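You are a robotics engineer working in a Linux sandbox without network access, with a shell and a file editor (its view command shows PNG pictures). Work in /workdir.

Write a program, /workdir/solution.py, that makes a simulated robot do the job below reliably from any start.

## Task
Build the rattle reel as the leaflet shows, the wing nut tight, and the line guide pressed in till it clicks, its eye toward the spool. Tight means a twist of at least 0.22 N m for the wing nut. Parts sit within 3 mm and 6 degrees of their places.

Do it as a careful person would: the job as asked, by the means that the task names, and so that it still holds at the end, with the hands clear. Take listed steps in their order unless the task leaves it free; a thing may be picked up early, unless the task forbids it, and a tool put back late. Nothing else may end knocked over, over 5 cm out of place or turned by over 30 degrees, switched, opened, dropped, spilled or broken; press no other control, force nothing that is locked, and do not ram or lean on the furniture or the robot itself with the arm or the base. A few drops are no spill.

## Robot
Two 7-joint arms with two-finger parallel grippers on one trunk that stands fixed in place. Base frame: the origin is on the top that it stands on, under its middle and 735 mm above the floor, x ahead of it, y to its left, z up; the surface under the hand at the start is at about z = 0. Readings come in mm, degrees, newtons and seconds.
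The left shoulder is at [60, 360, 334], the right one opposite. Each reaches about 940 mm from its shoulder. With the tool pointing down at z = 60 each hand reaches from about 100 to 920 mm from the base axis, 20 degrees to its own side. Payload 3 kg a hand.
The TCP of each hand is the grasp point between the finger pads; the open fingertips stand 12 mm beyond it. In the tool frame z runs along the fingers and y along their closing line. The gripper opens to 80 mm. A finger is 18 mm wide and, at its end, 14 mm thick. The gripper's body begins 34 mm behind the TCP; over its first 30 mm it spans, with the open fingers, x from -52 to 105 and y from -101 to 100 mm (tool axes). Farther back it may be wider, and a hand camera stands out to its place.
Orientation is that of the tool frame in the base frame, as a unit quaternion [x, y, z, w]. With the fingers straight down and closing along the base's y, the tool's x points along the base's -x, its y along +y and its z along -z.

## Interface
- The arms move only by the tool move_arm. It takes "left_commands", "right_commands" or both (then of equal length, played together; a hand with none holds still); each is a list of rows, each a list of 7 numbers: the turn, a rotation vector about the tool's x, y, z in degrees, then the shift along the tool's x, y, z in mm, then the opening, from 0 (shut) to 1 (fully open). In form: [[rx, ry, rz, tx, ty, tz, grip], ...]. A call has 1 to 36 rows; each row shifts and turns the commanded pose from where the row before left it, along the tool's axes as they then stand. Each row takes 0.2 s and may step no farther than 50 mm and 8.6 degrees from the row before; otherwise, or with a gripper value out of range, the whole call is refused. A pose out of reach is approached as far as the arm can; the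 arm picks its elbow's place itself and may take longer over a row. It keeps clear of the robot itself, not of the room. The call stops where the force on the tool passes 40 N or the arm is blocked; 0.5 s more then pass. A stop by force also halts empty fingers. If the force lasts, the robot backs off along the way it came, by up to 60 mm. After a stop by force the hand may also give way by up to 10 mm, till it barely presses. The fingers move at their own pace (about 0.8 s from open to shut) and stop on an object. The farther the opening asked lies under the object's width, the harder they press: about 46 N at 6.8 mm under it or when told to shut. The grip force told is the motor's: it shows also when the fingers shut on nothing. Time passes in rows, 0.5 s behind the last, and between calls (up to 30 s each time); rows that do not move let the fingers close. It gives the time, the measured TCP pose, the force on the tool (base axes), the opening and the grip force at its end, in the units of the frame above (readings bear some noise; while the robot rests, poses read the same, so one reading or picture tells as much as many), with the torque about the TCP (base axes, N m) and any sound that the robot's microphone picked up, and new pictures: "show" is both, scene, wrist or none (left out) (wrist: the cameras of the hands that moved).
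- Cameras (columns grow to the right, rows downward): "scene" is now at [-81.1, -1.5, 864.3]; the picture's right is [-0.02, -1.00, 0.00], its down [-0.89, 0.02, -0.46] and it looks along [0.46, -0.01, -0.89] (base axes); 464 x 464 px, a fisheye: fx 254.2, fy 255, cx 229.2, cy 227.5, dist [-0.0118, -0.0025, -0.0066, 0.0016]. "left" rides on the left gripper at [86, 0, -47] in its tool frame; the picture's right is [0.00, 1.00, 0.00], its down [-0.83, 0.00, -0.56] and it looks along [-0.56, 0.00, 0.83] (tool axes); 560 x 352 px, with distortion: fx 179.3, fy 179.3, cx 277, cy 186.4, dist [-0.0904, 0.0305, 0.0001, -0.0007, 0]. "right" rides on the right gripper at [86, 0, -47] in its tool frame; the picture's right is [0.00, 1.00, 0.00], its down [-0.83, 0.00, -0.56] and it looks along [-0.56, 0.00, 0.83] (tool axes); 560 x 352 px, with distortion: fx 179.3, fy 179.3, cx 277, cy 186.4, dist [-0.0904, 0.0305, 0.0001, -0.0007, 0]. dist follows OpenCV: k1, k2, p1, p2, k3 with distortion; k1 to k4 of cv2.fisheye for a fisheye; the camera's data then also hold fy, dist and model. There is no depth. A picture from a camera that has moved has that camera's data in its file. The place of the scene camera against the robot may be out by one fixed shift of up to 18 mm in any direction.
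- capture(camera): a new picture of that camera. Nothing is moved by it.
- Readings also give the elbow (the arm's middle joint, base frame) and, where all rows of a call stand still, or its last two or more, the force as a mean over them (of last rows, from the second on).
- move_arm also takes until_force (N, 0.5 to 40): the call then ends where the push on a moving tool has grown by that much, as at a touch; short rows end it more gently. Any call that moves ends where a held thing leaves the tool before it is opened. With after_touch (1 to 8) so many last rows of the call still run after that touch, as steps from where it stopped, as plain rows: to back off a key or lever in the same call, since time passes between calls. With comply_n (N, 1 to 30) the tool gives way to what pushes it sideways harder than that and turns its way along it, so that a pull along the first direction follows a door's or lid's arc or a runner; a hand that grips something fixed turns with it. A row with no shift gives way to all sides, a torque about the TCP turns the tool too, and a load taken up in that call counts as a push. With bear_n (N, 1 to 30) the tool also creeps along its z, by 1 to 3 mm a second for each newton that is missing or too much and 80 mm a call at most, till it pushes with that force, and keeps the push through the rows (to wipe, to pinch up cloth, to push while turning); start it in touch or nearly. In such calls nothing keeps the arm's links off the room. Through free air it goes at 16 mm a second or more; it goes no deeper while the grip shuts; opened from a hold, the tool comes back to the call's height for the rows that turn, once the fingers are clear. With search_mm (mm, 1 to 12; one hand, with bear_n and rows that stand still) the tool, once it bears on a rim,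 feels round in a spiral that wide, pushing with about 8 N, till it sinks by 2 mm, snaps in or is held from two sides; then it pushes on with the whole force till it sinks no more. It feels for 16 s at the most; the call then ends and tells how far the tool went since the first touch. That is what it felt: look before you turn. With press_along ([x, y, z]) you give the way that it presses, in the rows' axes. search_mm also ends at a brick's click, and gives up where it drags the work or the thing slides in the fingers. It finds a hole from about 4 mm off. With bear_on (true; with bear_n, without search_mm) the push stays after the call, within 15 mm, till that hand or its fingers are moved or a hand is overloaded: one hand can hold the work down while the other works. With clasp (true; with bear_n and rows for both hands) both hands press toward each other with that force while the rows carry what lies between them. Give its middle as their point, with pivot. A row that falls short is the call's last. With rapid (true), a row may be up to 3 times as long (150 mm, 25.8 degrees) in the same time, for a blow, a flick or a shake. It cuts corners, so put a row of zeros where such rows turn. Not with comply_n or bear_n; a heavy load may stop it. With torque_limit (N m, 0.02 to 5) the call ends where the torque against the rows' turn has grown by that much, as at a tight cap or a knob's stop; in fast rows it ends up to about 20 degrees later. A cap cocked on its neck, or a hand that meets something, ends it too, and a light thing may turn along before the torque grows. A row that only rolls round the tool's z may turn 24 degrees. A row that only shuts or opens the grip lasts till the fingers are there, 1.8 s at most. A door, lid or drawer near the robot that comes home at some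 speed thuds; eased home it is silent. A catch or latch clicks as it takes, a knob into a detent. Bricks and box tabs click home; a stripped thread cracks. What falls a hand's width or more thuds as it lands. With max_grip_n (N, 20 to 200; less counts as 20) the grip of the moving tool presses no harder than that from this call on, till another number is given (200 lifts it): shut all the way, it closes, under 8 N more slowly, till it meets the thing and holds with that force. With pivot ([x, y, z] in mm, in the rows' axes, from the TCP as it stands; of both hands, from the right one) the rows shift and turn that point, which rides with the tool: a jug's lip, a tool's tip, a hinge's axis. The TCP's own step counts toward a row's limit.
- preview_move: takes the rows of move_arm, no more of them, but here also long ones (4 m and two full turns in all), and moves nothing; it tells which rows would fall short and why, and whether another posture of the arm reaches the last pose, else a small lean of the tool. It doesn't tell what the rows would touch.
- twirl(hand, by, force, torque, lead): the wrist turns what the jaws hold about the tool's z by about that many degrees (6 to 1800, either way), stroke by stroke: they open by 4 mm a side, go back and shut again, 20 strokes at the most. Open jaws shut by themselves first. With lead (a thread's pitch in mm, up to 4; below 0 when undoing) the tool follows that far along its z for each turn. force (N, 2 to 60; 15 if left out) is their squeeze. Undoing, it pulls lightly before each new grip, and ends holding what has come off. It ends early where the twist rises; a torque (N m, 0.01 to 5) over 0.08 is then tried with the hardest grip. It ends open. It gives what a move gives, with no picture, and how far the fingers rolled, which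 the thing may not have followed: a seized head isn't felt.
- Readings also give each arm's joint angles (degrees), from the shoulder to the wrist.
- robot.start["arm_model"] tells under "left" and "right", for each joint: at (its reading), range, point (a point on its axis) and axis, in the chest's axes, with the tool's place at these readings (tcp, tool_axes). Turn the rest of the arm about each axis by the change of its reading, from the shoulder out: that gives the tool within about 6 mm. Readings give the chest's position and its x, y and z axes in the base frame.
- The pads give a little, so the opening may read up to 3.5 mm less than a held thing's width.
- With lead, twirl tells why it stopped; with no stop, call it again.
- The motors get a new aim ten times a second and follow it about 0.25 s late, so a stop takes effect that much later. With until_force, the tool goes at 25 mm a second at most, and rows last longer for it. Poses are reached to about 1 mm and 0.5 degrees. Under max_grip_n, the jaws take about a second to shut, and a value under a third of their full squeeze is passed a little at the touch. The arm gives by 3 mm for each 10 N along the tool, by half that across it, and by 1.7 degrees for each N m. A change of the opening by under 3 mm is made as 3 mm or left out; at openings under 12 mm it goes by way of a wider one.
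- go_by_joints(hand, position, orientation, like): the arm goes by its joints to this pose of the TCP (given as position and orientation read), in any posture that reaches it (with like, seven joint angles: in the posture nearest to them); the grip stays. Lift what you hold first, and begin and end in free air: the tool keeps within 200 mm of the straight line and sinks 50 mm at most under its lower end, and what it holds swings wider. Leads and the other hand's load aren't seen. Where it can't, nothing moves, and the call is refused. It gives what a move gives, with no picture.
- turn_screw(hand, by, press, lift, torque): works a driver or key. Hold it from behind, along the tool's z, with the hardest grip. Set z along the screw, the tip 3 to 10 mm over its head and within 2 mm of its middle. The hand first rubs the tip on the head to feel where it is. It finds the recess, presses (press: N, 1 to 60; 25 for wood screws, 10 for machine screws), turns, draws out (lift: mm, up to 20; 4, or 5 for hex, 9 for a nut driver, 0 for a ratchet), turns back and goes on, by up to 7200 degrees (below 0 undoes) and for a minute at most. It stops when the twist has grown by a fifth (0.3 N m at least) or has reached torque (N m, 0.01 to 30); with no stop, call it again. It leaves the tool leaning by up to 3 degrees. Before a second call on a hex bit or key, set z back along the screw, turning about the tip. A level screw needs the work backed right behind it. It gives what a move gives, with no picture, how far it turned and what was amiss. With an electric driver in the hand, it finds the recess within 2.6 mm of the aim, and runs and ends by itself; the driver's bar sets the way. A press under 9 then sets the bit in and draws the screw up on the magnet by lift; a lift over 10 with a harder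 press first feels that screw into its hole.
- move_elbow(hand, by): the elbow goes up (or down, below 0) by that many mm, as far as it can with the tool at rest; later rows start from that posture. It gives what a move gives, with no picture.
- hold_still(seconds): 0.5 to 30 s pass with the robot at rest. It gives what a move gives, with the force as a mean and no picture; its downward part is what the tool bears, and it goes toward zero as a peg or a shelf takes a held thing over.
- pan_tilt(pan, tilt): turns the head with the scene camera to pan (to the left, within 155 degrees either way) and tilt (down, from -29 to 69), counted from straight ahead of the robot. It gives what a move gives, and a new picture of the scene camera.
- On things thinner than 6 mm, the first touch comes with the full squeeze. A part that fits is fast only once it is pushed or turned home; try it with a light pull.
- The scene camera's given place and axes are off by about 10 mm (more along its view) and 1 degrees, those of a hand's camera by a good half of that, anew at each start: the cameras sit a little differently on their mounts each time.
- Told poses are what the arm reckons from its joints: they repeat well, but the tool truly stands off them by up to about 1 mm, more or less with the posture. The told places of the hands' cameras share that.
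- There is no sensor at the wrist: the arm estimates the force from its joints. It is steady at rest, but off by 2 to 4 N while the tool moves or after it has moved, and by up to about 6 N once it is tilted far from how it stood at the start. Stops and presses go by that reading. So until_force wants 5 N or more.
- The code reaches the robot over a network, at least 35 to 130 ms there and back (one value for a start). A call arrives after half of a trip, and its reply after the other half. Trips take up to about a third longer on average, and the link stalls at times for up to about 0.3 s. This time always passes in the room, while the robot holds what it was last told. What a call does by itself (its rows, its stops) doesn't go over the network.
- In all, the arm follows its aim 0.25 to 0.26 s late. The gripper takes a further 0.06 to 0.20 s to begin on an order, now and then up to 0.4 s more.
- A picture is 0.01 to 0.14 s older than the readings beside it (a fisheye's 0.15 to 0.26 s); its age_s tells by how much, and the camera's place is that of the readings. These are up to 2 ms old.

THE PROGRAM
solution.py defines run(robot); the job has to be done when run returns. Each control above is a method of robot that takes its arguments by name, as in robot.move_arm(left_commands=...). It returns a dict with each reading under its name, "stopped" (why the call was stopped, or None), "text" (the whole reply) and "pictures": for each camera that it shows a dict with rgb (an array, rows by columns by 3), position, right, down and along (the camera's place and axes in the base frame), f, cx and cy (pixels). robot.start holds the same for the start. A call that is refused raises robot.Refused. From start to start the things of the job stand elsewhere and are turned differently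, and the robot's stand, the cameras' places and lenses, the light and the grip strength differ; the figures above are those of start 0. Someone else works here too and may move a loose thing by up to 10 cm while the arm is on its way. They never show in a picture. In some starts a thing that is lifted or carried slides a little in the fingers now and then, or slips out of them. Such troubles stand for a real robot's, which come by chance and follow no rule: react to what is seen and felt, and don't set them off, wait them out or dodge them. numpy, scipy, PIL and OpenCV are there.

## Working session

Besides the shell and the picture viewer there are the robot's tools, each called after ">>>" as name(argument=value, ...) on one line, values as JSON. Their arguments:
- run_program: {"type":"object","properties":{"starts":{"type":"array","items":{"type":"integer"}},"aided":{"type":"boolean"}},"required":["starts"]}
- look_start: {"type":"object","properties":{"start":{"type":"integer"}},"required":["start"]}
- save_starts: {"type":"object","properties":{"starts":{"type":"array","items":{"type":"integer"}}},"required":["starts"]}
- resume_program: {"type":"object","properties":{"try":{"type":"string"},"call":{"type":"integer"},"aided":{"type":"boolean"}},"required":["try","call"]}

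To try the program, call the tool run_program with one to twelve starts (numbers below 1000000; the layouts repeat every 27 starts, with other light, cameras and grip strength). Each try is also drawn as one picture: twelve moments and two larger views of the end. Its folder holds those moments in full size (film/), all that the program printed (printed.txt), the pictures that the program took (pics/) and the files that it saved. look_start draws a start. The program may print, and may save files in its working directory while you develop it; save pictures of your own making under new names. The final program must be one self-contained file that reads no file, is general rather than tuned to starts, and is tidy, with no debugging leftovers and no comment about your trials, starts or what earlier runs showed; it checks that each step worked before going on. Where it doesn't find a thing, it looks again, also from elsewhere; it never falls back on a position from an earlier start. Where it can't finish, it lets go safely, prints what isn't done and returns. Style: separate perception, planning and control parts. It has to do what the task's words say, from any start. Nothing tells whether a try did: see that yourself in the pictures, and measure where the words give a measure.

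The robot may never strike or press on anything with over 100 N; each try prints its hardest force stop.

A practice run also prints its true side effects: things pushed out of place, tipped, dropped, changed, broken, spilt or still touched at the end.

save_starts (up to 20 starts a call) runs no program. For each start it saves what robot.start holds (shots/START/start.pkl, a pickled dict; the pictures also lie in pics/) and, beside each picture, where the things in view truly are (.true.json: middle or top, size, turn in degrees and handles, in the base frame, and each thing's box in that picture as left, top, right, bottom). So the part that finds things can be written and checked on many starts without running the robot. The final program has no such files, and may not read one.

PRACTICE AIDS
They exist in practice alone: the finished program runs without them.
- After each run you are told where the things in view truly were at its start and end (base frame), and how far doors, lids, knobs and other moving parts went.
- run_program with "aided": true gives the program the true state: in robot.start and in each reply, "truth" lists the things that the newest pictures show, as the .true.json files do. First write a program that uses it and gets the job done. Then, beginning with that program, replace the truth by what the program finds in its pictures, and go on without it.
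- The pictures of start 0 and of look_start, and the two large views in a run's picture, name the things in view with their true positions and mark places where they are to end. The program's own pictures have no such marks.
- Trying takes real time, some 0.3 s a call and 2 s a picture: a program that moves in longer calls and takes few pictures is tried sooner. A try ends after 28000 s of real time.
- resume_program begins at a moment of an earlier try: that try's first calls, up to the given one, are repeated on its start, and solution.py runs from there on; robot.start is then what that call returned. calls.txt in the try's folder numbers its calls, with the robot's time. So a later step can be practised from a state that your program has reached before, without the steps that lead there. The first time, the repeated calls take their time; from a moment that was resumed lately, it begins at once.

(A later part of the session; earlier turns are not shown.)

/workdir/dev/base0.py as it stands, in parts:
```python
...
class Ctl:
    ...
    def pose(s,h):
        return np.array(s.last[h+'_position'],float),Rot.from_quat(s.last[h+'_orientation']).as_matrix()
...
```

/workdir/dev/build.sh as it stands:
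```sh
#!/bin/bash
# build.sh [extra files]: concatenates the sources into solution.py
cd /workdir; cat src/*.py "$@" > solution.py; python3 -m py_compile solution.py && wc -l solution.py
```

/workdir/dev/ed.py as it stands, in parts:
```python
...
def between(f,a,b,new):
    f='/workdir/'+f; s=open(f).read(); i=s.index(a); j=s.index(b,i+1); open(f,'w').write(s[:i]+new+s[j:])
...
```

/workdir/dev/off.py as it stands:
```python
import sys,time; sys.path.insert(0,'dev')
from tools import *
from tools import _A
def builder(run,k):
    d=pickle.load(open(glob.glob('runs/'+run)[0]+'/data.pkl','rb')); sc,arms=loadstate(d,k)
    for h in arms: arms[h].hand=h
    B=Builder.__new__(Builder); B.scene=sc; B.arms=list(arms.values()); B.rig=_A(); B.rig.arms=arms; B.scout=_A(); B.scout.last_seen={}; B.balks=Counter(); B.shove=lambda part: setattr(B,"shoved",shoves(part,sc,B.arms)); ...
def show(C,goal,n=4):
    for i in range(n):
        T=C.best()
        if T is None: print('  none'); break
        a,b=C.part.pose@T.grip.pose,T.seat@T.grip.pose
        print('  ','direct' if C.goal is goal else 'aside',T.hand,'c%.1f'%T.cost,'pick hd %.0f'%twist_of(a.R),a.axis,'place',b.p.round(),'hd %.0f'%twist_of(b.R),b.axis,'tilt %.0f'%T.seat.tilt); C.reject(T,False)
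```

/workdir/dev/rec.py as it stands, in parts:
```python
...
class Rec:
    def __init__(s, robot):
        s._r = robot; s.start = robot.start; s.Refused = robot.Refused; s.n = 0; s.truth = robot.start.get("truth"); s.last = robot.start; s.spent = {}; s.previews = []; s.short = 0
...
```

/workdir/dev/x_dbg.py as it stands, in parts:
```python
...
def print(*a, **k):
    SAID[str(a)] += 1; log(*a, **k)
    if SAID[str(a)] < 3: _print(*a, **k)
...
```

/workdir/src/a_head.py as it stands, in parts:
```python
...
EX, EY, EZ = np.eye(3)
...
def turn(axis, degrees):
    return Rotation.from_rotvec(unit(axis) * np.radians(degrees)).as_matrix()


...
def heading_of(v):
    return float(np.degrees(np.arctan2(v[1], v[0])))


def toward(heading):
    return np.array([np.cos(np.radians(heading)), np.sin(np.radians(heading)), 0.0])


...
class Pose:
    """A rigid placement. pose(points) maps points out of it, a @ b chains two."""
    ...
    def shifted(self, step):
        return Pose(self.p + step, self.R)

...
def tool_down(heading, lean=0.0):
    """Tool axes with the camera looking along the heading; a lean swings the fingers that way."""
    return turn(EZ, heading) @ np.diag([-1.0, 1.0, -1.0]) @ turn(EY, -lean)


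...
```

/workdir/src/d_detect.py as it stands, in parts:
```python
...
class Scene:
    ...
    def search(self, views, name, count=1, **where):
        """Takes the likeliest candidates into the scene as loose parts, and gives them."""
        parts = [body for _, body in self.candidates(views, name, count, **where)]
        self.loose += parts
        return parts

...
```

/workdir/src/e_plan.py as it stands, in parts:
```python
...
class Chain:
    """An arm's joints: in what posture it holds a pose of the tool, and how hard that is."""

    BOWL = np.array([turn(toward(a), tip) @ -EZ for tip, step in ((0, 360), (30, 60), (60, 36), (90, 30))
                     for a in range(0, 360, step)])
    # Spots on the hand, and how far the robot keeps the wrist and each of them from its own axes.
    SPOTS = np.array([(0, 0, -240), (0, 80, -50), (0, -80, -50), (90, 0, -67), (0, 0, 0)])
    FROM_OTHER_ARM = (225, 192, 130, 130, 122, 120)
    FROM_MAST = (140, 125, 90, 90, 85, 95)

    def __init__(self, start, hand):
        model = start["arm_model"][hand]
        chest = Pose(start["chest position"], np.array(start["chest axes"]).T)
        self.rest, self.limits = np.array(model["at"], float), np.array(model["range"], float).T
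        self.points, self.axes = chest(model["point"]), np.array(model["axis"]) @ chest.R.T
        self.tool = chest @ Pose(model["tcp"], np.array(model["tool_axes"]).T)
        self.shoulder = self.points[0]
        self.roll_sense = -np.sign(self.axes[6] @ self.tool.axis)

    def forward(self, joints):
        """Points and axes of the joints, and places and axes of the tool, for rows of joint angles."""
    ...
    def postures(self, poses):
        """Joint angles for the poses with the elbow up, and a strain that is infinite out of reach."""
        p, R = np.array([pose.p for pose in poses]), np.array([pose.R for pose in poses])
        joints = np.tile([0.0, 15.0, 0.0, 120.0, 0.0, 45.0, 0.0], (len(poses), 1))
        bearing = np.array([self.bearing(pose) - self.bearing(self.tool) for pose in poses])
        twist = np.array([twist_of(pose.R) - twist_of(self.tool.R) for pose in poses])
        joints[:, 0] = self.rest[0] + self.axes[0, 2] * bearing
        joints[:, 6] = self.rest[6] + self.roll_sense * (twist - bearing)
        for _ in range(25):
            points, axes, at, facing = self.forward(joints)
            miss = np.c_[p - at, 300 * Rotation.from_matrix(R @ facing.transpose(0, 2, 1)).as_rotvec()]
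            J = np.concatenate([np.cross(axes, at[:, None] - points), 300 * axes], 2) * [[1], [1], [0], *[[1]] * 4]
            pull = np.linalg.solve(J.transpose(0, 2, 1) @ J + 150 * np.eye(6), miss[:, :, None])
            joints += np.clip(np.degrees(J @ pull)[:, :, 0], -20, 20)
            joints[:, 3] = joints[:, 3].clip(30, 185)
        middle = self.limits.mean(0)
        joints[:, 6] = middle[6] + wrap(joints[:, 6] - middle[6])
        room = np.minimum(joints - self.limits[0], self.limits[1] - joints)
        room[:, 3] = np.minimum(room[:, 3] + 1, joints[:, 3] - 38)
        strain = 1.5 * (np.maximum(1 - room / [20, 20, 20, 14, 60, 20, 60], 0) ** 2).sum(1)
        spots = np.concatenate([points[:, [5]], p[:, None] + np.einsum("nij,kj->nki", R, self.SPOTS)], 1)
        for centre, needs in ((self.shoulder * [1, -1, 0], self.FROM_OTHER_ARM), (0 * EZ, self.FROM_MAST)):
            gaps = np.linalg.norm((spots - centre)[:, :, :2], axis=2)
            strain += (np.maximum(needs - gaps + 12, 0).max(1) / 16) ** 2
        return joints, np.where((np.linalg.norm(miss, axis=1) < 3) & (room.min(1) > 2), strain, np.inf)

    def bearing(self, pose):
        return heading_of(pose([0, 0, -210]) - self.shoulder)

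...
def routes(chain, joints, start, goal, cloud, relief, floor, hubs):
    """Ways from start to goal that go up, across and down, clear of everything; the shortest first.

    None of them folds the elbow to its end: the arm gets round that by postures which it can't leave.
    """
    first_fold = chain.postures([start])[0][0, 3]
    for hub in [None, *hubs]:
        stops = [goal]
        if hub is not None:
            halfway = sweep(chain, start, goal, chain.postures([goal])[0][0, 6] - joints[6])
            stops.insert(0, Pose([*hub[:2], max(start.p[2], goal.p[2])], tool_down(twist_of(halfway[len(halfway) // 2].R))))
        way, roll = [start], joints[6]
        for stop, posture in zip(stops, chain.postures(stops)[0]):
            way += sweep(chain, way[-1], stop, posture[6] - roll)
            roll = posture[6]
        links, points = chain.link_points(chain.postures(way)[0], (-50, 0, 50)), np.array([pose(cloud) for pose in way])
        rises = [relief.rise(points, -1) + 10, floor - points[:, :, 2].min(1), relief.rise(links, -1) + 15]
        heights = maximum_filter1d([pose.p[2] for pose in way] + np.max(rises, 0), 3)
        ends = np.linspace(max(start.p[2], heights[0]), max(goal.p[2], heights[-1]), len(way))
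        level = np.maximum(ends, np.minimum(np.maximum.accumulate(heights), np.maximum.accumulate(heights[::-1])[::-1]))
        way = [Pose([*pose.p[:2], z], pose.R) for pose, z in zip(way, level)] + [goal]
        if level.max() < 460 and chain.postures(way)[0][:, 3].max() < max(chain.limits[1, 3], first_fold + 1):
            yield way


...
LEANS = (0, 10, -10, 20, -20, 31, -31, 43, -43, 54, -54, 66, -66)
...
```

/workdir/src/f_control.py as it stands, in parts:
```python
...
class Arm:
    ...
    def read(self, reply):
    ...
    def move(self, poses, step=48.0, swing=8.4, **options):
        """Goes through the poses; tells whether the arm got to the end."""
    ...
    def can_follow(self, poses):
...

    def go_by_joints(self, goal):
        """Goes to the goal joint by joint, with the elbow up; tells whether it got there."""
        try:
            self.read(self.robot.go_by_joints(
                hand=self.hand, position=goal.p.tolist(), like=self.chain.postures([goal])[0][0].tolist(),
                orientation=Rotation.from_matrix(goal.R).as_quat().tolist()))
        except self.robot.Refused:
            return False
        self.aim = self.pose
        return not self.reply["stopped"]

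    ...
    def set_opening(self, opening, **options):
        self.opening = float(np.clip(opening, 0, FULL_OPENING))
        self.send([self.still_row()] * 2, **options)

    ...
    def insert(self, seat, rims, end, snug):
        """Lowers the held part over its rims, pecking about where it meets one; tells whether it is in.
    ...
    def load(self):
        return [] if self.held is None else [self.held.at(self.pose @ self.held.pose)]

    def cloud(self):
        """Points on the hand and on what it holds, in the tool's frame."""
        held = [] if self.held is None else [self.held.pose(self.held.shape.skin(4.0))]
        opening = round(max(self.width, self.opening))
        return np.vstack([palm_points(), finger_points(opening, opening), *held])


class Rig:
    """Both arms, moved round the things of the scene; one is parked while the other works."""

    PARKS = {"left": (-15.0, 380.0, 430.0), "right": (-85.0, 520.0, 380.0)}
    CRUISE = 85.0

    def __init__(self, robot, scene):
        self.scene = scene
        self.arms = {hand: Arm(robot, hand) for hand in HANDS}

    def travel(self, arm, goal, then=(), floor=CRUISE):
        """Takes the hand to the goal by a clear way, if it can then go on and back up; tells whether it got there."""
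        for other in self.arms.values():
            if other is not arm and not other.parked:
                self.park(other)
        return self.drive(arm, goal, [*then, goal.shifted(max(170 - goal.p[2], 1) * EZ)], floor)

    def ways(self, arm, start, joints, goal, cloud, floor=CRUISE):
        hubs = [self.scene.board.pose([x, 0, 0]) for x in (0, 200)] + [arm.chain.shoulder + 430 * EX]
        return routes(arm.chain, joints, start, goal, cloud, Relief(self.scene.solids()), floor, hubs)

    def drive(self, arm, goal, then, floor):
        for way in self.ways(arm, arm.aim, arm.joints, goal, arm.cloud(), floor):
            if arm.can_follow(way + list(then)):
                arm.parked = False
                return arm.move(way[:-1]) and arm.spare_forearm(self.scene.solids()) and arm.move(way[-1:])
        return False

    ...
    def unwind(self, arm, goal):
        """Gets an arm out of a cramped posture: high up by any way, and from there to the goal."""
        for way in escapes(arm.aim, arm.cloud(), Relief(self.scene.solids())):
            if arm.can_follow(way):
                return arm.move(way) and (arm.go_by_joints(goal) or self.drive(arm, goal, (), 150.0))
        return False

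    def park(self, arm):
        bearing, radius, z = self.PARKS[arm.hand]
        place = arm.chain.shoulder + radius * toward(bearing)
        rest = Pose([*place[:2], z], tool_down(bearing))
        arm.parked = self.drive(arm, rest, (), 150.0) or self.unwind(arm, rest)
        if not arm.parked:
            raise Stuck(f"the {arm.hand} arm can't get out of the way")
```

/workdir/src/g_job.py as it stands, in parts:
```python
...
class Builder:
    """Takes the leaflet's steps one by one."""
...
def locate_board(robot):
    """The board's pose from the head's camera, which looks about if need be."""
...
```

View /workdir/runs/053_start230/pics/269_scene.png

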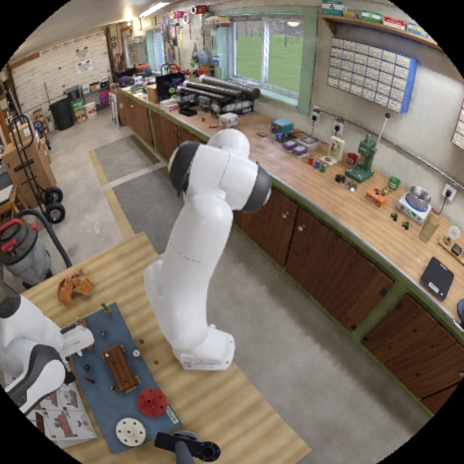

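```bash
cd /workdir && dev/build.sh dev/rec.py dev/x_dbg.py && cat > dev/t.py <<'E'
from off import *
from scipy.optimize import least_squares
out=pickle.load(open('runs/053_start230/out.pkl','rb'))
radii=(260,220,190,170,150,130,110)
for tag in ('j1=40','j1=-140'):
    rows=[o for o in out if o[0]==tag]
    print(tag)
    for lean in (20,10,0,-20,-31,-43,-54):
        s=''
        for o in rows:
            if o[4]==lean:
                bad=o[6]
                if bad and bad[0]>=0: s+='%4.0f%s '%(radii[bad[0]]+o[8], 'b' if 'body' in o[7] else 'o' if 'other' in o[7] else 'j')
                else: s+='   -  '
        print('%4d'%lean,s)
D=[]
for o in out:
    if o[0]!='right' and o[6] and o[6][0]>=0 and 'body' in o[7] and o[9]<0.5:
        R=tool_down(o[3],o[4])@turn(EX,o[5]); D.append((radii[o[6][0]]+o[8],R,o))
print(len(D))
Rs=np.array([d[1] for d in D]); r=np.array([d[0] for d in D]); u=toward(40)
def gaps(S,needs):
    P=r[:,None,None]*u+np.einsum('nij,kj->nki',Rs,S)
    return np.linalg.norm(P[:,:,:2],axis=2)-needs
g=gaps(Chain.SPOTS,np.array(Chain.FROM_OTHER_ARM[1:])).min(1); print('old',np.percentile(g,[0,5,25,50,75,95,100]).round(1))
def unpack(x):
    x=x.reshape(-1,4); S=[];N=[]
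    for k,(a,b,c,n) in enumerate(x):
        if k<2: S+=[(a,b,c),(a,-b,c)];N+=[n,n]
        else: S+=[(a,0,c)];N+=[n]
    return np.array(S),np.array(N)
x0=np.array([(0,80,-50,125),(0,20,0,110),(90,0,-67,125),(-30,0,-67,127),(0,0,-140,150)],float).ravel()
f=lambda x: np.r_[gaps(*unpack(x)).min(1),0.02*(x-x0)]
s=least_squares(f,x0,loss='soft_l1',f_scale=2); print(s.x.reshape(-1,4).round())
G=gaps(*unpack(s.x)); g=G.min(1); print(np.percentile(g,[0,5,25,50,75,95,100]).round(1), np.bincount(G.argmin(1)))
for k in np.argsort(-abs(g))[:25]: print(round(g[k],1),G[k].argmin(),D[k][2][0],D[k][2][3]-40,D[k][2][4:6],r[k])
E
python3 -c "import sys,os;sys.path.insert(0,'dev');exec(open('dev/t.py').read())"
```

```text
2582 solution.py
j1=40
  20  239b  204b  213b  205b  176b  142b  139b  142b  177b  206b  213b  206b 
  10  225b  200b  205b  205b  185b  151b  149b  150b  185b  207b  200b  202b 
   0  215b  194b  195b  205b  194b  157b  157b  157b  192b  209b  192b  196b 
 -20  184b  175b  179b  205b  213b  202b  200b  190b  213b  205b  176b  176b 
 -31  164b  159b  170b  205b  219b  223b  235b  215b  224b  204b  168b  160b 
 -43  141b  142b  160b  204b  224b  245b  292o  245b  231b  203b  159b  142b 
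 -54  123b  126b  152b  201b  226b  280b  359o  286o  240j  202b  150b  126b 
j1=-140
  20  239b  204b  213b  205b  176b  142b  139b  142b  177b  206b  213b  206b 
  10  225b  200b  205b  205b  185b  151b  149b  150b  185b  207b  200b  202b 
   0  215b  194b  195b  205b  194b  157b  157b  157b  192b  209b  192b  196b 
 -20  184b  175b  179b  205b  213b  202b  200b  190b  213b  205b  176b  176b 
 -31  164b  159b  170b  205b  219b  223b  240b  215b  224b  204b  168b  160b 
 -43  141b  142b  160b  204b  224b  245b  313o  245o  231b  203b  159b  142b 
 -54  123b  126b  152b  201b  226b  280b  376o  300o  239j  202b  150b  126b 
364
old [-80.6 -60.6  -5.9  -1.8   2.1  10.4  19. ]
[[   1.   73.  -65.  138.]
 [   2.   22.   -1.  112.]
 [  88.   -0.  -69.  127.]
 [  -6.    0.  -55.  152.]
 [   1.   -0. -169.  151.]]
[-9.9 -4.9 -1.7  0.1  1.4  6.6 24.7] [103  98   2   3  95  35  28]
24.7 6 j1=40 150 (-54, 0) 280.0
24.7 6 j1=-140 150 (-54, 0) 280.0
13.7 1 park0 270 (10, -25) 245.0
13.6 1 park0 270 (0, -25) 245.0
13.3 0 park0 120 (0, 25) 224.0
13.0 1 park0 270 (20, -25) 244.0
12.7 0 park0 60 (0, 25) 225.0
11.8 1 park0 270 (-20, -25) 243.0
10.2 1 park0 270 (-31, -25) 241.0
-9.9 1 park0 210 (0, 25) 142.0
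8.2 1 j1=40 240 (-43, 0) 231.0
8.2 1 park0 240 (-43, 0) 231.0
8.2 1 j1=-140 240 (-43, 0) 231.0
-7.9 6 j1=-140 180 (-20, 0) 200.0
-7.9 6 park0 180 (-20, 0) 200.0
-7.9 6 j1=40 180 (-20, 0) 200.0
7.7 1 park0 270 (-43, -25) 238.0
-7.6 1 park0 330 (20, 25) 176.0
-7.5 6 j1=40 210 (-20, 0) 190.0
-7.5 6 j1=-140 210 (-20, 0) 190.0
-7.5 6 park0 210 (-20, 0) 190.0
-7.5 6 park0 300 (10, -25) 219.0
-7.0 0 park0 150 (0, -25) 145.0
6.9 4 park0 0 (10, -25) 228.0
6.9 1 park0 240 (-31, 0) 224.0
```

```bash
cd /workdir && cat > dev/t.py <<'E'
from off import *
import collections
d=pickle.load(open('dev/reach.pkl','rb'))
print(collections.Counter(x[2] for x in d))
S=np.array([(0, 0, -169), (0, 73, -65), (0, -73, -65), (88, 0, -69), (-6, 0, -55), (0, 0, 0)]); N=np.array([151,138,138,127,152,115])
P=np.array([x[0] for x in d]); R=np.array([x[1] for x in d]); L=np.array([x[2] for x in d])
sp=P[:,None]+np.einsum('nij,kj->nki',R,S)
rb=(np.linalg.norm(sp[:,:,:2]-[60,-360],axis=2)-N).min(1)
for c in ((0,0),(-40,0),(-81,0)):
  rm=(np.linalg.norm(sp[:,:,:2]-c,axis=2)-N).min(1)
  print(c)
  for lo in range(-120,20,10):
    m=(rm>=lo)&(rm<lo+10)&(rb>20); print('  ',lo,dict(collections.Counter(l[-12:] for l in L[m])))
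for lo in range(-40,100,10):
    m=(rb>=lo)&(rb<lo+10); print(lo,dict(collections.Counter(l[-12:] for l in L[m])))
E
python3 -c "import sys,os;sys.path.insert(0,'dev');exec(open('dev/t.py').read())"; sed -n 1,200p src/a_head.py | grep -n "def \|^[A-Z_, ]* =" ; cat dev/x_dbg.py
```

```text
Counter({'ok': 3429, 'the arm would meet the other arm': 437, "the arm would meet the robot's body": 101, 'the arm is stretched': 55, 'joint 7 at its end (1 is at the shoulder)': 26, 'joint 2, 7 at its end (1 is at the shoulder)': 7, 'joint 4, 5 at its end (1 is at the shoulder)': 1, 'joint 5 at its end (1 is at the shoulder)': 1, 'joint 6 at its end (1 is at the shoulder)': 1})
(0, 0)
   -120 {"robot's body": 1}
   -110 {"robot's body": 5, 'ok': 1}
   -100 {"robot's body": 3, 'ok': 1}
   -90 {'ok': 6, "robot's body": 2, 'he shoulder)': 1}
   -80 {'ok': 11, "robot's body": 3}
   -70 {'ok': 13, "robot's body": 4}
   -60 {'ok': 18, "robot's body": 2}
   -50 {'ok': 28}
   -40 {'ok': 24, "robot's body": 1}
   -30 {'ok': 26}
   -20 {'ok': 29, 'he shoulder)': 1}
   -10 {'ok': 39}
   0 {'ok': 54}
   10 {'ok': 68, "robot's body": 1}
(-40, 0)
   -120 {}
   -110 {}
   -100 {}
   -90 {"robot's body": 2}
   -80 {"robot's body": 2}
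   -70 {'ok': 1, "robot's body": 4}
   -60 {'ok': 3, "robot's body": 3, 'he shoulder)': 1}
   -50 {'ok': 14, "robot's body": 5}
   -40 {'ok': 8, "robot's body": 1}
   -30 {'ok': 14, "robot's body": 2}
   -20 {'ok': 21, "robot's body": 1}
   -10 {'ok': 37, "robot's body": 1}
   0 {'ok': 19}
   10 {'ok': 28, 'he shoulder)': 1}
(-81, 0)
   -120 {}
   -110 {}
   -100 {}
   -90 {}
   -80 {}
   -70 {}
   -60 {}
   -50 {"robot's body": 4}
   -40 {"robot's body": 1}
   -30 {'ok': 3, "robot's body": 5}
   -20 {'ok': 6, 'he shoulder)': 1, "robot's body": 2}
   -10 {'ok': 10, "robot's body": 5}
   0 {'ok': 12, "robot's body": 1}
   10 {'ok': 17, "robot's body": 1}
-40 {'he other arm': 16, 'ok': 1, "robot's body": 11}
-30 {'ok': 8, 'he other arm': 26, "robot's body": 12}
-20 {"robot's body": 24, 'he other arm': 26, 'ok': 19, 'he shoulder)': 1}
-10 {'ok': 50, 'he other arm': 42, "robot's body": 15}
0 {'he other arm': 41, 'ok': 91, "robot's body": 2, 'is stretched': 1}
10 {'ok': 87, 'he other arm': 35, 'is stretched': 1, "robot's body": 1}
20 {'ok': 117, 'he other arm': 27, 'is stretched': 1, "robot's body": 1}
30 {'he other arm': 31, 'ok': 152, 'is stretched': 4, "robot's body": 2}
40 {'ok': 162, 'he other arm': 34}
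50 {'ok': 200, "robot's body": 3, 'he other arm': 28, 'he shoulder)': 2}
60 {'ok': 220, 'he other arm': 26, 'is stretched': 3}
70 {'ok': 270, 'he other arm': 38, 'is stretched': 10, 'he shoulder)': 1, "robot's body": 3}
80 {'ok': 295, 'he other arm': 10, 'is stretched': 5, "robot's body": 1}
90 {'ok': 254, 'he other arm': 9, 'is stretched': 6, 'he shoulder)': 1, "robot's body": 1}
21:EX, EY, EZ = np.eye(3)
22:HANDS = ("left", "right")
25:def unit(v):
30:def turn(axis, degrees):
34:def turn_between(a, b):
42:def angle_between(a, b):
46:def heading_of(v):
50:def toward(heading):
54:def wrap(angle, period=360.0):
61:    def __init__(self, p=(0, 0, 0), R=None):
65:    def __call__(self, points):
68:    def __matmul__(self, other):
71:    def local(self, points):
74:    def inverse(self):
77:    def shifted(self, step):
80:    def turned(self, R, about=None):
85:    def axis(self):
89:    def yaw(self):
93:    def tilt(self):
97:def upright(p, yaw=0.0):
101:def tool_down(heading, lean=0.0):
109:    def __init__(self):
113:    def ring(self, r, z, at=(0, 0), dark=False, frame=None):
117:    def wall(self, r0, z0, r1, z1, at=(0, 0)):
121:    def line(self, *corners):
126:    def solid_cylinder(self, r, z0, z1, at=(0, 0), frame=None):
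130:    def solid_box(self, low, high, frame=None):
135:    def cylinder(self, r, z0, z1, at=(0, 0), foot=True):
140:    def block(self, low, high):
144:    def edges(self, eye):
169:    def spheres(self):
175:    def hides(self, eye, points, grow=0.0):
194:    def hulls(self):


# ---- development driver
import traceback, base64, zlib
np.set_printoptions(precision=1, suppress=True, linewidth=170)
VIEWS = []; LOG = open('log.txt', 'w'); _print = print
def log(*a, **k): _print(*a, file=LOG, flush=True, **k)
SAID = Counter()
def print(*a, **k):
    SAID[str(a)] += 1; log(*a, **k)
    if SAID[str(a)] < 3: _print(*a, **k)
def truth_near(robot, name, p):
    c = [t for t in (robot.truth or []) if NAMES.get(t['name']) == name and np.linalg.norm(np.array(t['centre']) - p) < 25]
    return min(c, key=lambda t: np.linalg.norm(np.array(t['centre']) - p)) if c else None
def hook(cls, name, after=None, before=None):
    f = getattr(cls, name)
    def g(self, *a, **k):
        b = before(self, *a, **k) if before else None
        r = f(self, *a, **k)
        if after: after(self, r, b, *a, **k)
        return r
    setattr(cls, name, g)
def _look(arm, v, b): VIEWS.append((v, pack(v, hand=arm.hand, n=arm.robot.n, truth=arm.robot.truth, held=None if arm.held is None else (arm.held.name, arm.held.pose.p, arm.held.pose.R))))
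def _flush():
    for i, x in enumerate(VIEWS):
        if isinstance(x, tuple): x[1]['drift'] = x[0].drift; x[1]['mount'] = (x[0].mount.error.p, x[0].mount.error.R); x[1]['board_colour'] = x[0].mount.board_colour; VIEWS[i] = x[1]
hook(Arm, 'look', _look)
def _fetch(B, T, p0, C, headroom):
    if T is None: log(' no transfer'); return
    arm = B.rig.arms[T.hand]; part = C.part
    log(' take%s %s c%.1f lean %d hd %.0f>%.0f fall %.0f agr %.2f moved' % ('' if headroom != 40 else ' ASIDE tilt %.0f>%.0f' % (part.pose.tilt, T.seat.tilt), T.hand[0], T.cost, np.degrees(np.arcsin(-arm.pose.R[2, 0])), twist_of(arm.pose.R), twist_of((T.seat @ T.grip.pose).R), T.fall, B.scene.agreement), part.pose.p - p0, 'w %.1f/%.0f' % (arm.width, T.grip.width))
hook(Builder, 'fetch', _fetch, lambda B, C, *a: C.part.pose.p)
def _align(B, end, h0, arm, step, seat, margin):
    log(' held %.2f end %.1f d' % (B.held_share, end), arm.held.pose(arm.grip.pinch) - h0(arm.grip.pinch), Rotation.from_matrix(arm.held.pose.R @ h0.R.T).as_rotvec(degrees=True), 'off', arm.offset, ('yaw %.1f' % B.scene.fitted('red half').pose.yaw if step.carrier != 'bracket' else ''))
hook(Builder, 'align', _align, lambda B, arm, *a: arm.held.pose)
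def _lower(arm, short, b, place, rims=(), end=0, up=None):
    if arm.reply['stopped']: log('  touch', 'holding' if arm.held else 'empty', arm.pose.p - place.p, 'F', arm.force)
hook(Arm, 'lower', _lower)
_so = Arm.set_opening
def _set(arm, o, **k):
    _so(arm, o, **k)
    if o == 0: arm.closed = arm.width
Arm.set_opening = _set
hook(Arm, 'take', lambda arm, r, b, part, grip: r or log('  missed', arm.hand, getattr(arm, 'closed', None), grip.width, grip.pose.local(grip.pinch), grip.pinch, arm.pose.axis))
def _shows(sc, r, b, view, part):
    t = truth_near(ROBOT, part.name, part.middle)
    log(' seen %s %.2f n%d' % (r, sc.share, sc.count), sc.seen.pose.p - part.pose.p, 'true', t and (np.array(t['centre']) - part.middle, t['yaw'], t['tilt']))
hook(Scene, 'shows', _shows)
def _search(sc, r, b, views, name, *a, **k): log(' search', name, len(views), [(round(q, 2), x.middle.round(), round(x.pose.tilt)) for q, x in r])
hook(Scene, 'candidates', _search)
hook(Rig, 'unwind', lambda rig, r, b, arm, g: print('  UNWIND', arm.hand, r))
hook(Arm, 'shove', lambda arm, r, b, s, e: print('  SHOVE', arm.hand, s.p, e.p, s.axis))
hook(Arm, 'spare_forearm', lambda arm, r, b, rel: arm.robot.n > b[0] and print('  ELBOW', arm.hand, arm.pose.p, b[1], arm.joints, r), lambda arm, rel: (arm.robot.n, arm.joints))
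def state(B):
    P = lambda q: (q.p, q.R)
    return dict(fixed=[P(b.pose) for b in (B.scene.board, B.scene.bracket, B.scene.leaflet)], loose=[(b.name, P(b.pose)) for b in B.scene.loose], built=[(b.name, P(b.pose)) for b in B.scene.built],
                arms={h: (P(a.mount.error), a.mount.board_colour, a.offset, a.parked, a.opening) for h, a in B.rig.arms.items()}, model={k: MODEL[k] for k in ('arm_model', 'chest position', 'chest axes')})
def restore(robot, S):
    robot.start = {**robot.start, **S['model']}
    B = Builder(robot, Pose(*S['fixed'][0])); sc = B.scene; sc.bracket.pose = Pose(*S['fixed'][1]); sc.leaflet.pose = Pose(*S['fixed'][2])
    sc.loose, sc.built = ([Body(SHAPES[n], Pose(*p), n) for n, p in S[k]] for k in ('loose', 'built'))
    B.tight = S.get('tight', False); B.scout.last_seen = S.get('last_seen', {})
    for h, (e, c, o, pk, op) in S['arms'].items():
        a = B.rig.arms[h]; a.mount.error = Pose(*e); a.mount.board_colour = c; a.correct(o); a.parked = pk; a.opening = op
    return B
STATES = {}
def _attempt(B, action, *a):
    if len(B.scene.built) >= globals().get('LAST', 99): raise Stuck('LAST')
    _flush(); k = len(B.scene.built); st = (ROBOT.n, dict(state(B), tight=B.tight, last_seen=dict(B.scout.last_seen))); STATES.setdefault(k, st); STATES['c%d' % ROBOT.n] = st
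    log(k, action.__name__, getattr(a[0], 'name', '') if a else '', 'call', ROBOT.n, 't %.0f' % ROBOT.last['time'], 'short', ROBOT.short)
hook(Builder, 'attempt', None, _attempt)
hook(Arm, 'screw_down', lambda arm, r, b, *a: print('  screwed', r[0], round(r[1]), arm.torque[2]))
hook(Arm, 'stroke', lambda arm, r, b, **k: log('  stroke', r[0], round(r[1]), arm.pose.p, arm.force, arm.torque[2], arm.width, arm.joints[[2, 6]]))
hook(Scene, 'stance_of', lambda sc, r, b, v, rung: log('  stance %.2f %.0f' % (r[0], r[1].pose.tilt), len(v)))
_mv = Arm.move
def _move(arm, poses, *a, **k):
    r = _mv(arm, poses, *a, **k)
    if k.get('until_force', 0) > 8: log('  press', k['until_force'], arm.pose.p, arm.clicked)
    elif not r and 'until_force' not in k: print('  STOP', arm.robot.n, arm.pose.p, (arm.reply['stopped'] or 'reach')[:90])
    return r
Arm.move = _move
def run(robot):
    global MODEL, ROBOT
    ROBOT = robot = Rec(robot); B = None
    try:
        if 'RESUME' in globals():
            first, S = pickle.loads(zlib.decompress(base64.b64decode(RESUME))); B = restore(robot, S); MODEL = robot.start; robot.n = BASE
            experiment(B) if 'experiment' in globals() else B.assemble()
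        else:
            MODEL = robot.start; B = Builder(robot, locate_board(robot)); B.build()
        B.withdraw(); print('END call', robot.n, 't %.0f' % robot.last['time'], 'short', robot.short, len(B.undone()))
    except Exception:
        print('FAIL at', B and len(B.scene.built), 'call', robot.n, traceback.format_exc()[-120:].replace('\n', ' ')); log(traceback.format_exc()); log(robot.last['text'][:500])
    _flush(); pickle.dump(dict(views=VIEWS, states=STATES, previews=robot.previews), open('data.pkl', 'wb'))
```

```bash
cd /workdir && rm -rf dev/src_bak5 && cp -r src dev/src_bak5 && python3 - <<'E'
import sys; sys.path.insert(0,'dev'); from ed import *
between(P,"    # Spots on the hand, and how far","    def __init__(self, start, hand):",'''    # Spots on the hand, and how far the robot keeps each from the axis of an arm's base; its mast is thinner.
    SPOTS = np.array([(0, 0, -169), (0, 73, -65), (0, -73, -65), (88, 0, -69), (-6, 0, -55), (0, 0, 0)])
    DISTANCES = np.array([151, 138, 138, 127, 152, 115]) - np.array([[0], [0], [70]])

''')
sub(P,"        self.shoulder = self.points[0]\n","        self.shoulder = self.points[0]\n        self.pillars = self.shoulder * np.array([(1, 1, 0), (1, -1, 0), (0, 0, 0)])\n")
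between(P,"        spots = np.concatenate([points[:, [5]]","    def bearing(self, pose):",'''        leeway = self.leeways(poses).min(1)
        strain += (np.maximum(14 - leeway, 0) / 12) ** 2
        return joints, np.where((np.linalg.norm(miss, axis=1) < 3) & (room.min(1) > 2) & (leeway > -4), strain, np.inf)

    def leeways(self, poses):
        """For each pose, how much nearer the hand may come to each of the robot's pillars."""
        spots = np.array([pose(self.SPOTS) * [1, 1, 0] for pose in poses])
        return (np.linalg.norm(spots[:, None] - self.pillars[:, None], axis=3) - self.DISTANCES).min(2)

    def skirt(self, way):
        """The way, bent round the pillars between its ends."""
        for k, pillar in enumerate(self.pillars):
            lacks = np.maximum(25 - self.leeways(way)[:, k], 0)
            lacks[[0, -1]] = 0
            way = [pose.shifted(lack * toward(heading_of(pose.p - pillar))) for pose, lack in zip(way, lacks)]
        return way

''')
sub(P,"            roll = posture[6]\n        links,","            roll = posture[6]\n        way = chain.skirt(way)\n        links,")
sub(F,'''    def go_by_joints(self, goal):
        """Goes to the goal joint by joint, with the elbow up; tells whether it got there."""
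        try:
            self.read(self.robot.go_by_joints(
                hand=self.hand, position=goal.p.tolist(), like=self.chain.postures([goal])[0][0].tolist(),
                orientation=Rotation.from_matrix(goal.R).as_quat().tolist()))
''','''    def go_by_joints(self, goal, swivel=0.0):
        """Goes to the goal joint by joint, with the elbow up and the shoulder swivelled; tells whether it got there."""
        posture = self.chain.postures([goal])[0][0] + swivel * np.array([1, 0, -1, 0, 0, 0, 0])
        try:
            self.read(self.robot.go_by_joints(hand=self.hand, position=goal.p.tolist(), like=posture.tolist(),
                                              orientation=Rotation.from_matrix(goal.R).as_quat().tolist()))
''')
sub(F,'''(-85.0, 520.0, 380.0)}
''','''(-85.0, 530.0, 340.0)}
    # The parked right arm's shoulder: edgewise to the board while the left arm works, or ready to set off.
    SWIVELS = {"left": 125.0, "right": 55.0}
''')
sub(F,'''                self.park(other)
        return self.drive(''','''                self.park(other)
        right, swivel = self.arms["right"], self.SWIVELS[arm.hand]
        if right.parked and abs(right.joints[2] + swivel) > 20:
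            right.go_by_joints(self.rest(right), swivel)
        return self.drive(''')
sub(F,'''    def park(self, arm):
        bearing, radius, z = self.PARKS[arm.hand]
        place = arm.chain.shoulder + radius * toward(bearing)
        rest = Pose([*place[:2], z], tool_down(bearing))
        arm.parked = self.drive(arm, rest, (), 150.0) or self.unwind(arm, rest)
''','''    def rest(self, arm):
        bearing, radius, z = self.PARKS[arm.hand]
        return Pose(arm.chain.pillars[0] + radius * toward(bearing) + z * EZ, tool_down(bearing))

    def park(self, arm):
        arm.parked = self.drive(arm, self.rest(arm), (), 150.0) or self.unwind(arm, self.rest(arm))
''')
E
dev/build.sh dev/rec.py dev/x_dbg.py && cat > dev/t.py <<'E'
from off import *
B=builder('052_start230',0)
R=B.rig.arms['right']
for r,z in ((520,380),(530,340),(540,340),(550,340)):
    print(R.chain.postures([Pose(R.chain.pillars[0]+r*toward(-85)+z*EZ,tool_down(-85))]))
E
python3 -c "import sys,os;sys.path.insert(0,'dev');exec(open('dev/t.py').read())"; cat dev/resume.py
```

```text
2600 solution.py
(array([[-85.02,  -6.61,   0.  , 119.08,  -0.  ,  67.53,  -0.  ]]), array([0.]))
(array([[-85.02,  -3.31,   0.  , 121.29,  -0.  ,  62.01,  -0.  ]]), array([0.]))
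(array([[-85.02,  -1.61,   0.  , 119.29,  -0.  ,  62.32,  -0.  ]]), array([0.]))
(array([[-85.02,   0.08,   0.  , 117.25,  -0.  ,  62.67,  -0.  ]]), array([0.]))
import pickle,sys,glob,zlib,base64,os
r=sorted(glob.glob('/workdir/runs/'+sys.argv[1]+'*'))[0]; k=sys.argv[2]; k=int(k) if k.isdigit() else k
n,S=pickle.load(open(r+'/data.pkl','rb'))['states'][k]
open('/workdir/dev/_resume.py','w').write('RESUME=%r\nBASE=%d\n'%(base64.b64encode(zlib.compress(pickle.dumps((k,S)))),n))
os.system('/workdir/dev/build.sh dev/rec.py dev/x_dbg.py dev/_resume.py '+' '.join(sys.argv[3:]))
print(os.path.basename(r),'call',n)
```

```bash
cd /workdir && sed -i 's/(-85.0, 530.0, 340.0)/(-85.0, 550.0, 340.0)/' src/f_control.py && cat > dev/x_near.py <<'E'

import pickle, re
def run(robot):
    global ROBOT
    ROBOT = robot = Rec(robot)
    B = Builder(robot, locate_board(robot)); L, R = B.rig.arms['left'], B.rig.arms['right']; out = []
    base = np.array([60., -360, 0]); rng = np.random.default_rng(1)
    L.set_opening(30); R.set_opening(30)
    def scan(arm, n):
        k = 0
        while k < n:
            b, r, z = rng.uniform(0, 80), rng.uniform(115, 240), rng.choice([18, 18, 50])
            goal = Pose(base + r * toward(b) + z * EZ, tool_down(rng.uniform(0, 360), rng.choice(LEANS[:11])))
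            if goal([92, 0, -67])[2] < 25: continue
            lee = arm.chain.leeways([goal]).min(); J, s = arm.chain.postures([goal])
            if not -4 < lee < 35 or s[0] > 8: continue
            k += 1; ok = False; n0 = len(robot.previews)
            for way in B.rig.ways(arm, arm.aim, arm.joints, goal.shifted(70 * EZ), arm.cloud()):
                ok = arm.can_follow(way + [goal, goal.shifted(150 * EZ)])
                if ok: break
            out.append((arm.hand, goal.p, goal.R, lee, s[0], ok, n0, len(robot.previews)))
    t = robot.last['time'] if 'time' in robot.last else 0
    print(B.rig.travel(L, Pose([330, -150, 200], tool_down(-45))), R.joints, L.joints, robot.last['time']); scan(L, 220)
    print(B.rig.travel(R, Pose([330, -250, 200], tool_down(0))), R.joints, L.joints, robot.last['time']); scan(R, 60)
    print(B.rig.travel(L, Pose([330, -150, 200], tool_down(-45))), R.joints, L.joints, robot.last['time'])
    print(B.rig.travel(R, Pose([430, -350, 200], tool_down(0))), R.joints, L.joints, robot.last['time'])
    pickle.dump(dict(out=out, previews=robot.previews), open('out.pkl', 'wb'))
def log(*a): print(*a)
E
dev/build.sh dev/rec.py dev/x_near.py
```

```text
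2534 solution.py
```

>>> run_program(starts=[230], aided=true)

```text
start 230: the program ran to its end; ended at 150 s after 523 calls; force stops 0; side effects: none; picture: runs/054_start230/film.png
truly, at the start (base frame, mm): spool spacer middle [245.0, -275.0, 18.0], turned -43.0 degrees; spool bushing middle [377.0, -111.0, 47.0], turned -45.0 degrees; red spool half middle [139.0, -115.0, 34.0], turned -131.0 degrees; cream spool half middle [183.0, 16.0, 24.0], turned 139.0 degrees; reel bell middle [295.0, -118.0, 21.0], turned -152.0 degrees; reel bell middle [170.0, -267.0, 9.0], turned 148.0 degrees; reel bell middle [249.0, -331.0, 9.0], turned -163.0 degrees; spool rung middle [451.0, -249.0, 42.0], turned -45.0 degrees; spool rung middle [487.0, -284.0, 42.0], turned -45.0 degrees; spool rung middle [522.0, -320.0, 42.0], turned -45.0 degrees; spool rung middle [490.0, -210.0, 42.0], turned -45.0 degrees; spool rung middle [525.0, -245.0, 42.0], turned -45.0 degrees; spool rung middle [561.0, -281.0, 42.0], turned -45.0 degrees; drag washer middle [419.0, -153.0, 22.0], turned -45.0 degrees; wing nut middle [414.0, -311.0, 22.0], turned -150.0 degrees; line guide middle [430.0, -411.0, 49.0], turned -45.0 degrees
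truly, at the end (base frame, mm): spool spacer middle [245.0, -275.0, 18.0], turned -43.0 degrees; spool bushing middle [377.0, -111.0, 47.0], turned -45.0 degrees; red spool half middle [139.0, -115.0, 34.0], turned -131.0 degrees; cream spool half middle [183.0, 16.0, 24.0], turned 139.0 degrees; reel bell middle [295.0, -118.0, 21.0], turned -152.0 degrees; reel bell middle [249.0, -331.0, 9.0], turned -163.0 degrees; spool rung middle [451.0, -249.0, 42.0], turned -45.0 degrees; spool rung middle [487.0, -284.0, 42.0], turned -45.0 degrees; spool rung middle [522.0, -320.0, 42.0], turned -45.0 degrees; spool rung middle [490.0, -210.0, 42.0], turned -45.0 degrees; spool rung middle [525.0, -245.0, 42.0], turned -45.0 degrees; spool rung middle [561.0, -281.0, 42.0], turned -45.0 degrees; drag washer middle [419.0, -153.0, 22.0], turned -45.0 degrees; wing nut middle [414.0, -311.0, 22.0], turned -150.0 degrees; line guide middle [430.0, -411.0, 49.0], turned -45.0 degrees; reel bracket middle [288.0, -199.0, 70.0], turned -45.0 degrees
True [-2.960e+01  1.000e-01 -5.540e+01  1.173e+02  2.000e-01  6.250e+01
 -3.000e-01] [  1.7  31.1  64.3 118.4 -35.7  52.7  40.8] 15.0
True [ 20.2 -34.8   2.3 173.3   2.5  41.5  20.2] [-96.5  56.2 133.2 133.  -37.3  92.   36.3] 110.9
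True [-3.010e+01  1.000e-01 -5.500e+01  1.172e+02  1.000e-01  6.280e+01
  2.000e-01] [  1.7  31.2  64.4 118.4 -35.6  52.8  41.1] 140.3
True [ 12.6 -18.1 -12.  160.   -6.   38.    5.7] [-96.9  55.6 133.3 132.7 -36.9  91.8  35.7] 149.6
```

```bash
cd /workdir && grep -n -v preview runs/054_start230/calls.txt | cut -c1-330 | head -30; grep -n "go_by_joints" -A12 src/f_control.py | head -40
```

```text
1:1 3.1 s move_arm
2:2 4.7 s move_arm
4:4 8.6 s move_arm
5:5 9.4 s move_arm
6:6 12.0 s go_by_joints
8:8 14.2 s move_arm
9:9 15.0 s move_arm
498:498 103.7 s move_arm
499:499 104.5 s move_arm
501:501 110.2 s move_arm
502:502 110.9 s move_arm
512:512 132.6 s move_arm
513:513 133.4 s move_arm
514:514 136.0 s go_by_joints
516:516 139.5 s move_arm
517:517 140.3 s move_arm
519:519 143.6 s move_arm
520:520 144.5 s move_arm
522:522 148.8 s move_arm
523:523 149.6 s move_arm
98:    def go_by_joints(self, goal, swivel=0.0):
99-        """Goes to the goal joint by joint, with the elbow up and the shoulder swivelled; tells whether it got there."""
100-        posture = self.chain.postures([goal])[0][0] + swivel * np.array([1, 0, -1, 0, 0, 0, 0])
101-        try:
102:            self.read(self.robot.go_by_joints(hand=self.hand, position=goal.p.tolist(), like=posture.tolist(),
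103-                                              orientation=Rotation.from_matrix(goal.R).as_quat().tolist()))
104-        except self.robot.Refused:
105-            return False
106-        self.aim = self.pose
107-        return not self.reply["stopped"]
108-
109-    def spare_forearm(self, things):
110-        """Lifts an elbow that has sunk, if the forearm would near things as the hand goes down; False on a stop."""
111-        postures = np.vstack([self.chain.postures([self.pose])[0], self.joints])
112-        upright_elbow, elbow = self.chain.forward(postures)[0][:, 3, 2]
113-        if elbow < upright_elbow - 40 and Relief(things).rise(self.chain.link_points(postures), -1)[1] > -self.pose.p[2]:
114-            self.read(self.robot.move_elbow(hand=self.hand, by=float(upright_elbow - elbow)))
--
290:            right.go_by_joints(self.rest(right), swivel)
291-        return self.drive(arm, goal, [*then, goal.shifted(max(170 - goal.p[2], 1) * EZ)], floor)
292-
293-    def ways(self, arm, start, joints, goal, cloud, floor=CRUISE):
294-        hubs = [self.scene.board.pose([x, 0, 0]) for x in (0, 200)] + [arm.chain.shoulder + 430 * EX]
295-        return routes(arm.chain, joints, start, goal, cloud, Relief(self.scene.solids()), floor, hubs)
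296-
297-    def drive(self, arm, goal, then, floor):
298-        for way in self.ways(arm, arm.aim, arm.joints, goal, arm.cloud(), floor):
299-            if arm.can_follow(way + list(then)):
300-                arm.parked = False
301-                return arm.move(way[:-1]) and arm.spare_forearm(self.scene.solids()) and arm.move(way[-1:])
302-        return False
--
320:                return arm.move(way) and (arm.go_by_joints(goal) or self.drive(arm, goal, (), 150.0))
321-        return False
322-
323-    def rest(self, arm):
324-        bearing, radius, z = self.PARKS[arm.hand]
325-        return Pose(arm.chain.pillars[0] + radius * toward(bearing) + z * EZ, tool_down(bearing))
326-
327-    def park(self, arm):
```

```bash
cd /workdir && cat > dev/x_near2.py <<'E'

def run(robot):
    np.set_printoptions(precision=0, suppress=True)
    B = Builder(robot, locate_board(robot)); L, R = B.rig.arms['left'], B.rig.arms['right']
    B.rig.park(R); print('parked', R.joints)
    for like in ([40, 0, -125, 117, 0, 63, 0], [-140, 0, 55, 117, 0, 63, 0], [40, -25, -125, 120, -20, 70, 0], [-30, -10, -52, 119, -9, 68, 7], [-140, 20, 60, 120, 20, 60, 0], [-20, -10, 0, 130, 0, 60, 0], [-140, 20, 60, 120, 20, 60, 0], [-20, -10, 0, 130, 0, 60, 0]):
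        _, _, p, Rm = R.chain.forward(np.array([like], float)); t = R.reply['time']
        try:
            R.read(robot.go_by_joints(hand='right', position=p[0].tolist(), orientation=Rotation.from_matrix(Rm[0]).as_quat().tolist(), like=like)); R.aim = R.pose
        except robot.Refused as e: print('refused', e)
        j = R.joints; dt = R.reply['time'] - t
        L.move([L.aim.shifted(100 * EZ), L.aim]); R.read(L.reply)
        print(like, p[0], j, 'later', R.joints, round(dt, 1), [l for l in R.reply['text'].split('\n') if not l.startswith(('left', 'right', 'time', 'chest', 'head'))])
E
dev/build.sh dev/x_near2.py; python3 - <<'E'
import pickle,re,collections
import numpy as np
d=pickle.load(open('/workdir/runs/054_start230/out.pkl','rb'))
for h in ('left','right'):
  for lo,hi in ((-4,3),(3,10),(10,20),(20,35)):
    c=collections.Counter()
    for hand,p,R,lee,s,ok,a,b in d['out']:
        if hand==h and lo<=lee<hi:
            m=not ok and b>a and re.search(r'\(row (\d+): ([^;]*);',d['previews'][b-1][5])
            c['ok' if ok else m[2][-12:] if m else 'noway']+=1
    print(h,lo,hi,dict(c))
E
```

```text
2494 solution.py
left -4 3 {"robot's body": 9, 'he other arm': 29, 'ok': 11}
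left 3 10 {'ok': 17, 'he other arm': 14, "robot's body": 3}
left 10 20 {'ok': 42, 'he other arm': 20, "robot's body": 2}
left 20 35 {'ok': 61, 'he other arm': 12}
right -4 3 {'noway': 7, 'ok': 1}
right 3 10 {'noway': 10, 'ok': 2}
right 10 20 {'ok': 2, 'noway': 14}
right 20 35 {'noway': 21, 'ok': 3}
```

>>> run_program(starts=[230], aided=true)

```text
start 230: the program ran to its end; ended at 48 s after 19 calls; force stops 0; side effects: none; picture: runs/055_start230/film.png
truly, at the start (base frame, mm): spool spacer middle [245.0, -275.0, 18.0], turned -43.0 degrees; spool bushing middle [377.0, -111.0, 47.0], turned -45.0 degrees; red spool half middle [139.0, -115.0, 34.0], turned -131.0 degrees; cream spool half middle [183.0, 16.0, 24.0], turned 139.0 degrees; reel bell middle [295.0, -118.0, 21.0], turned -152.0 degrees; reel bell middle [170.0, -267.0, 9.0], turned 148.0 degrees; reel bell middle [249.0, -331.0, 9.0], turned -163.0 degrees; spool rung middle [451.0, -249.0, 42.0], turned -45.0 degrees; spool rung middle [487.0, -284.0, 42.0], turned -45.0 degrees; spool rung middle [522.0, -320.0, 42.0], turned -45.0 degrees; spool rung middle [490.0, -210.0, 42.0], turned -45.0 degrees; spool rung middle [525.0, -245.0, 42.0], turned -45.0 degrees; spool rung middle [561.0, -281.0, 42.0], turned -45.0 degrees; drag washer middle [419.0, -153.0, 22.0], turned -45.0 degrees; wing nut middle [414.0, -311.0, 22.0], turned -150.0 degrees; line guide middle [430.0, -411.0, 49.0], turned -45.0 degrees
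truly, at the end (base frame, mm): spool spacer middle [245.0, -275.0, 18.0], turned -43.0 degrees; spool bushing middle [377.0, -111.0, 47.0], turned -45.0 degrees; red spool half middle [139.0, -115.0, 34.0], turned -131.0 degrees; cream spool half middle [183.0, 16.0, 24.0], turned 139.0 degrees; reel bell middle [295.0, -118.0, 21.0], turned -152.0 degrees; spool rung middle [451.0, -249.0, 42.0], turned -45.0 degrees; spool rung middle [487.0, -284.0, 42.0], turned -45.0 degrees; spool rung middle [522.0, -320.0, 42.0], turned -45.0 degrees; spool rung middle [490.0, -210.0, 42.0], turned -45.0 degrees; spool rung middle [525.0, -245.0, 42.0], turned -45.0 degrees; spool rung middle [561.0, -281.0, 42.0], turned -45.0 degrees; drag washer middle [419.0, -153.0, 22.0], turned -45.0 degrees; wing nut middle [414.0, -311.0, 22.0], turned -150.0 degrees; line guide middle [430.0, -411.0, 49.0], turned -45.0 degrees; reel leaflet middle [516.0, 6.0, 133.0], turned -46.0 degrees; reel parts board middle [320.0, -168.0, 18.0], turned -45.0 degrees
parked [-29.   0. -56. 117.   0.  63.  -0.]
[40, 0, -125, 117, 0, 63, 0] [ 108. -908.  342.] [-29.   0. -56. 117.  -0.  63.  -0.] later [-29.   0. -56. 117.  -0.  63.  -0.] 2.5 []
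[-140, 0, 55, 117, 0, 63, 0] [ 108. -908.  342.] [-29.   0. -56. 117.  -0.  63.  -0.] later [-29.   0. -56. 117.  -0.  63.  -0.] 3.7 []
[40, -25, -125, 120, -20, 70, 0] [  78. -850.  177.] [  38.  -26. -122.  120.  -22.   71.    2.] later [  38.  -26. -122.  120.  -22.   71.    1.] 2.7 []
[-30, -10, -52, 119, -9, 68, 7] [ 106. -879.  374.] [-30. -10. -52. 119.  -8.  68.   6.] later [-30. -10. -52. 119.  -9.  68.   7.] 2.7 []
[-140, 20, 60, 120, 20, 60, 0] [ 213. -882.  250.] [-137.   18.   56.  120.   22.   61.   -1.] later [-136.   18.   56.  120.   22.   61.   -1.] 3.8 []
[-20, -10, 0, 130, 0, 60, 0] [ 519. -527.  332.] [-21. -10.   1. 130.   0.  60.  -0.] later [-21. -10.   1. 130.   0.  60.  -0.] 4.0 []
[-140, 20, 60, 120, 20, 60, 0] [ 213. -882.  250.] [-136.   18.   56.  120.   22.   61.   -2.] later [-136.   18.   56.  120.   22.   61.   -2.] 4.1 []
[-20, -10, 0, 130, 0, 60, 0] [ 519. -527.  332.] [-20. -10.   0. 130.   0.  60.  -0.] later [-20. -10.   0. 130.   0.  60.  -0.] 4.0 []
```

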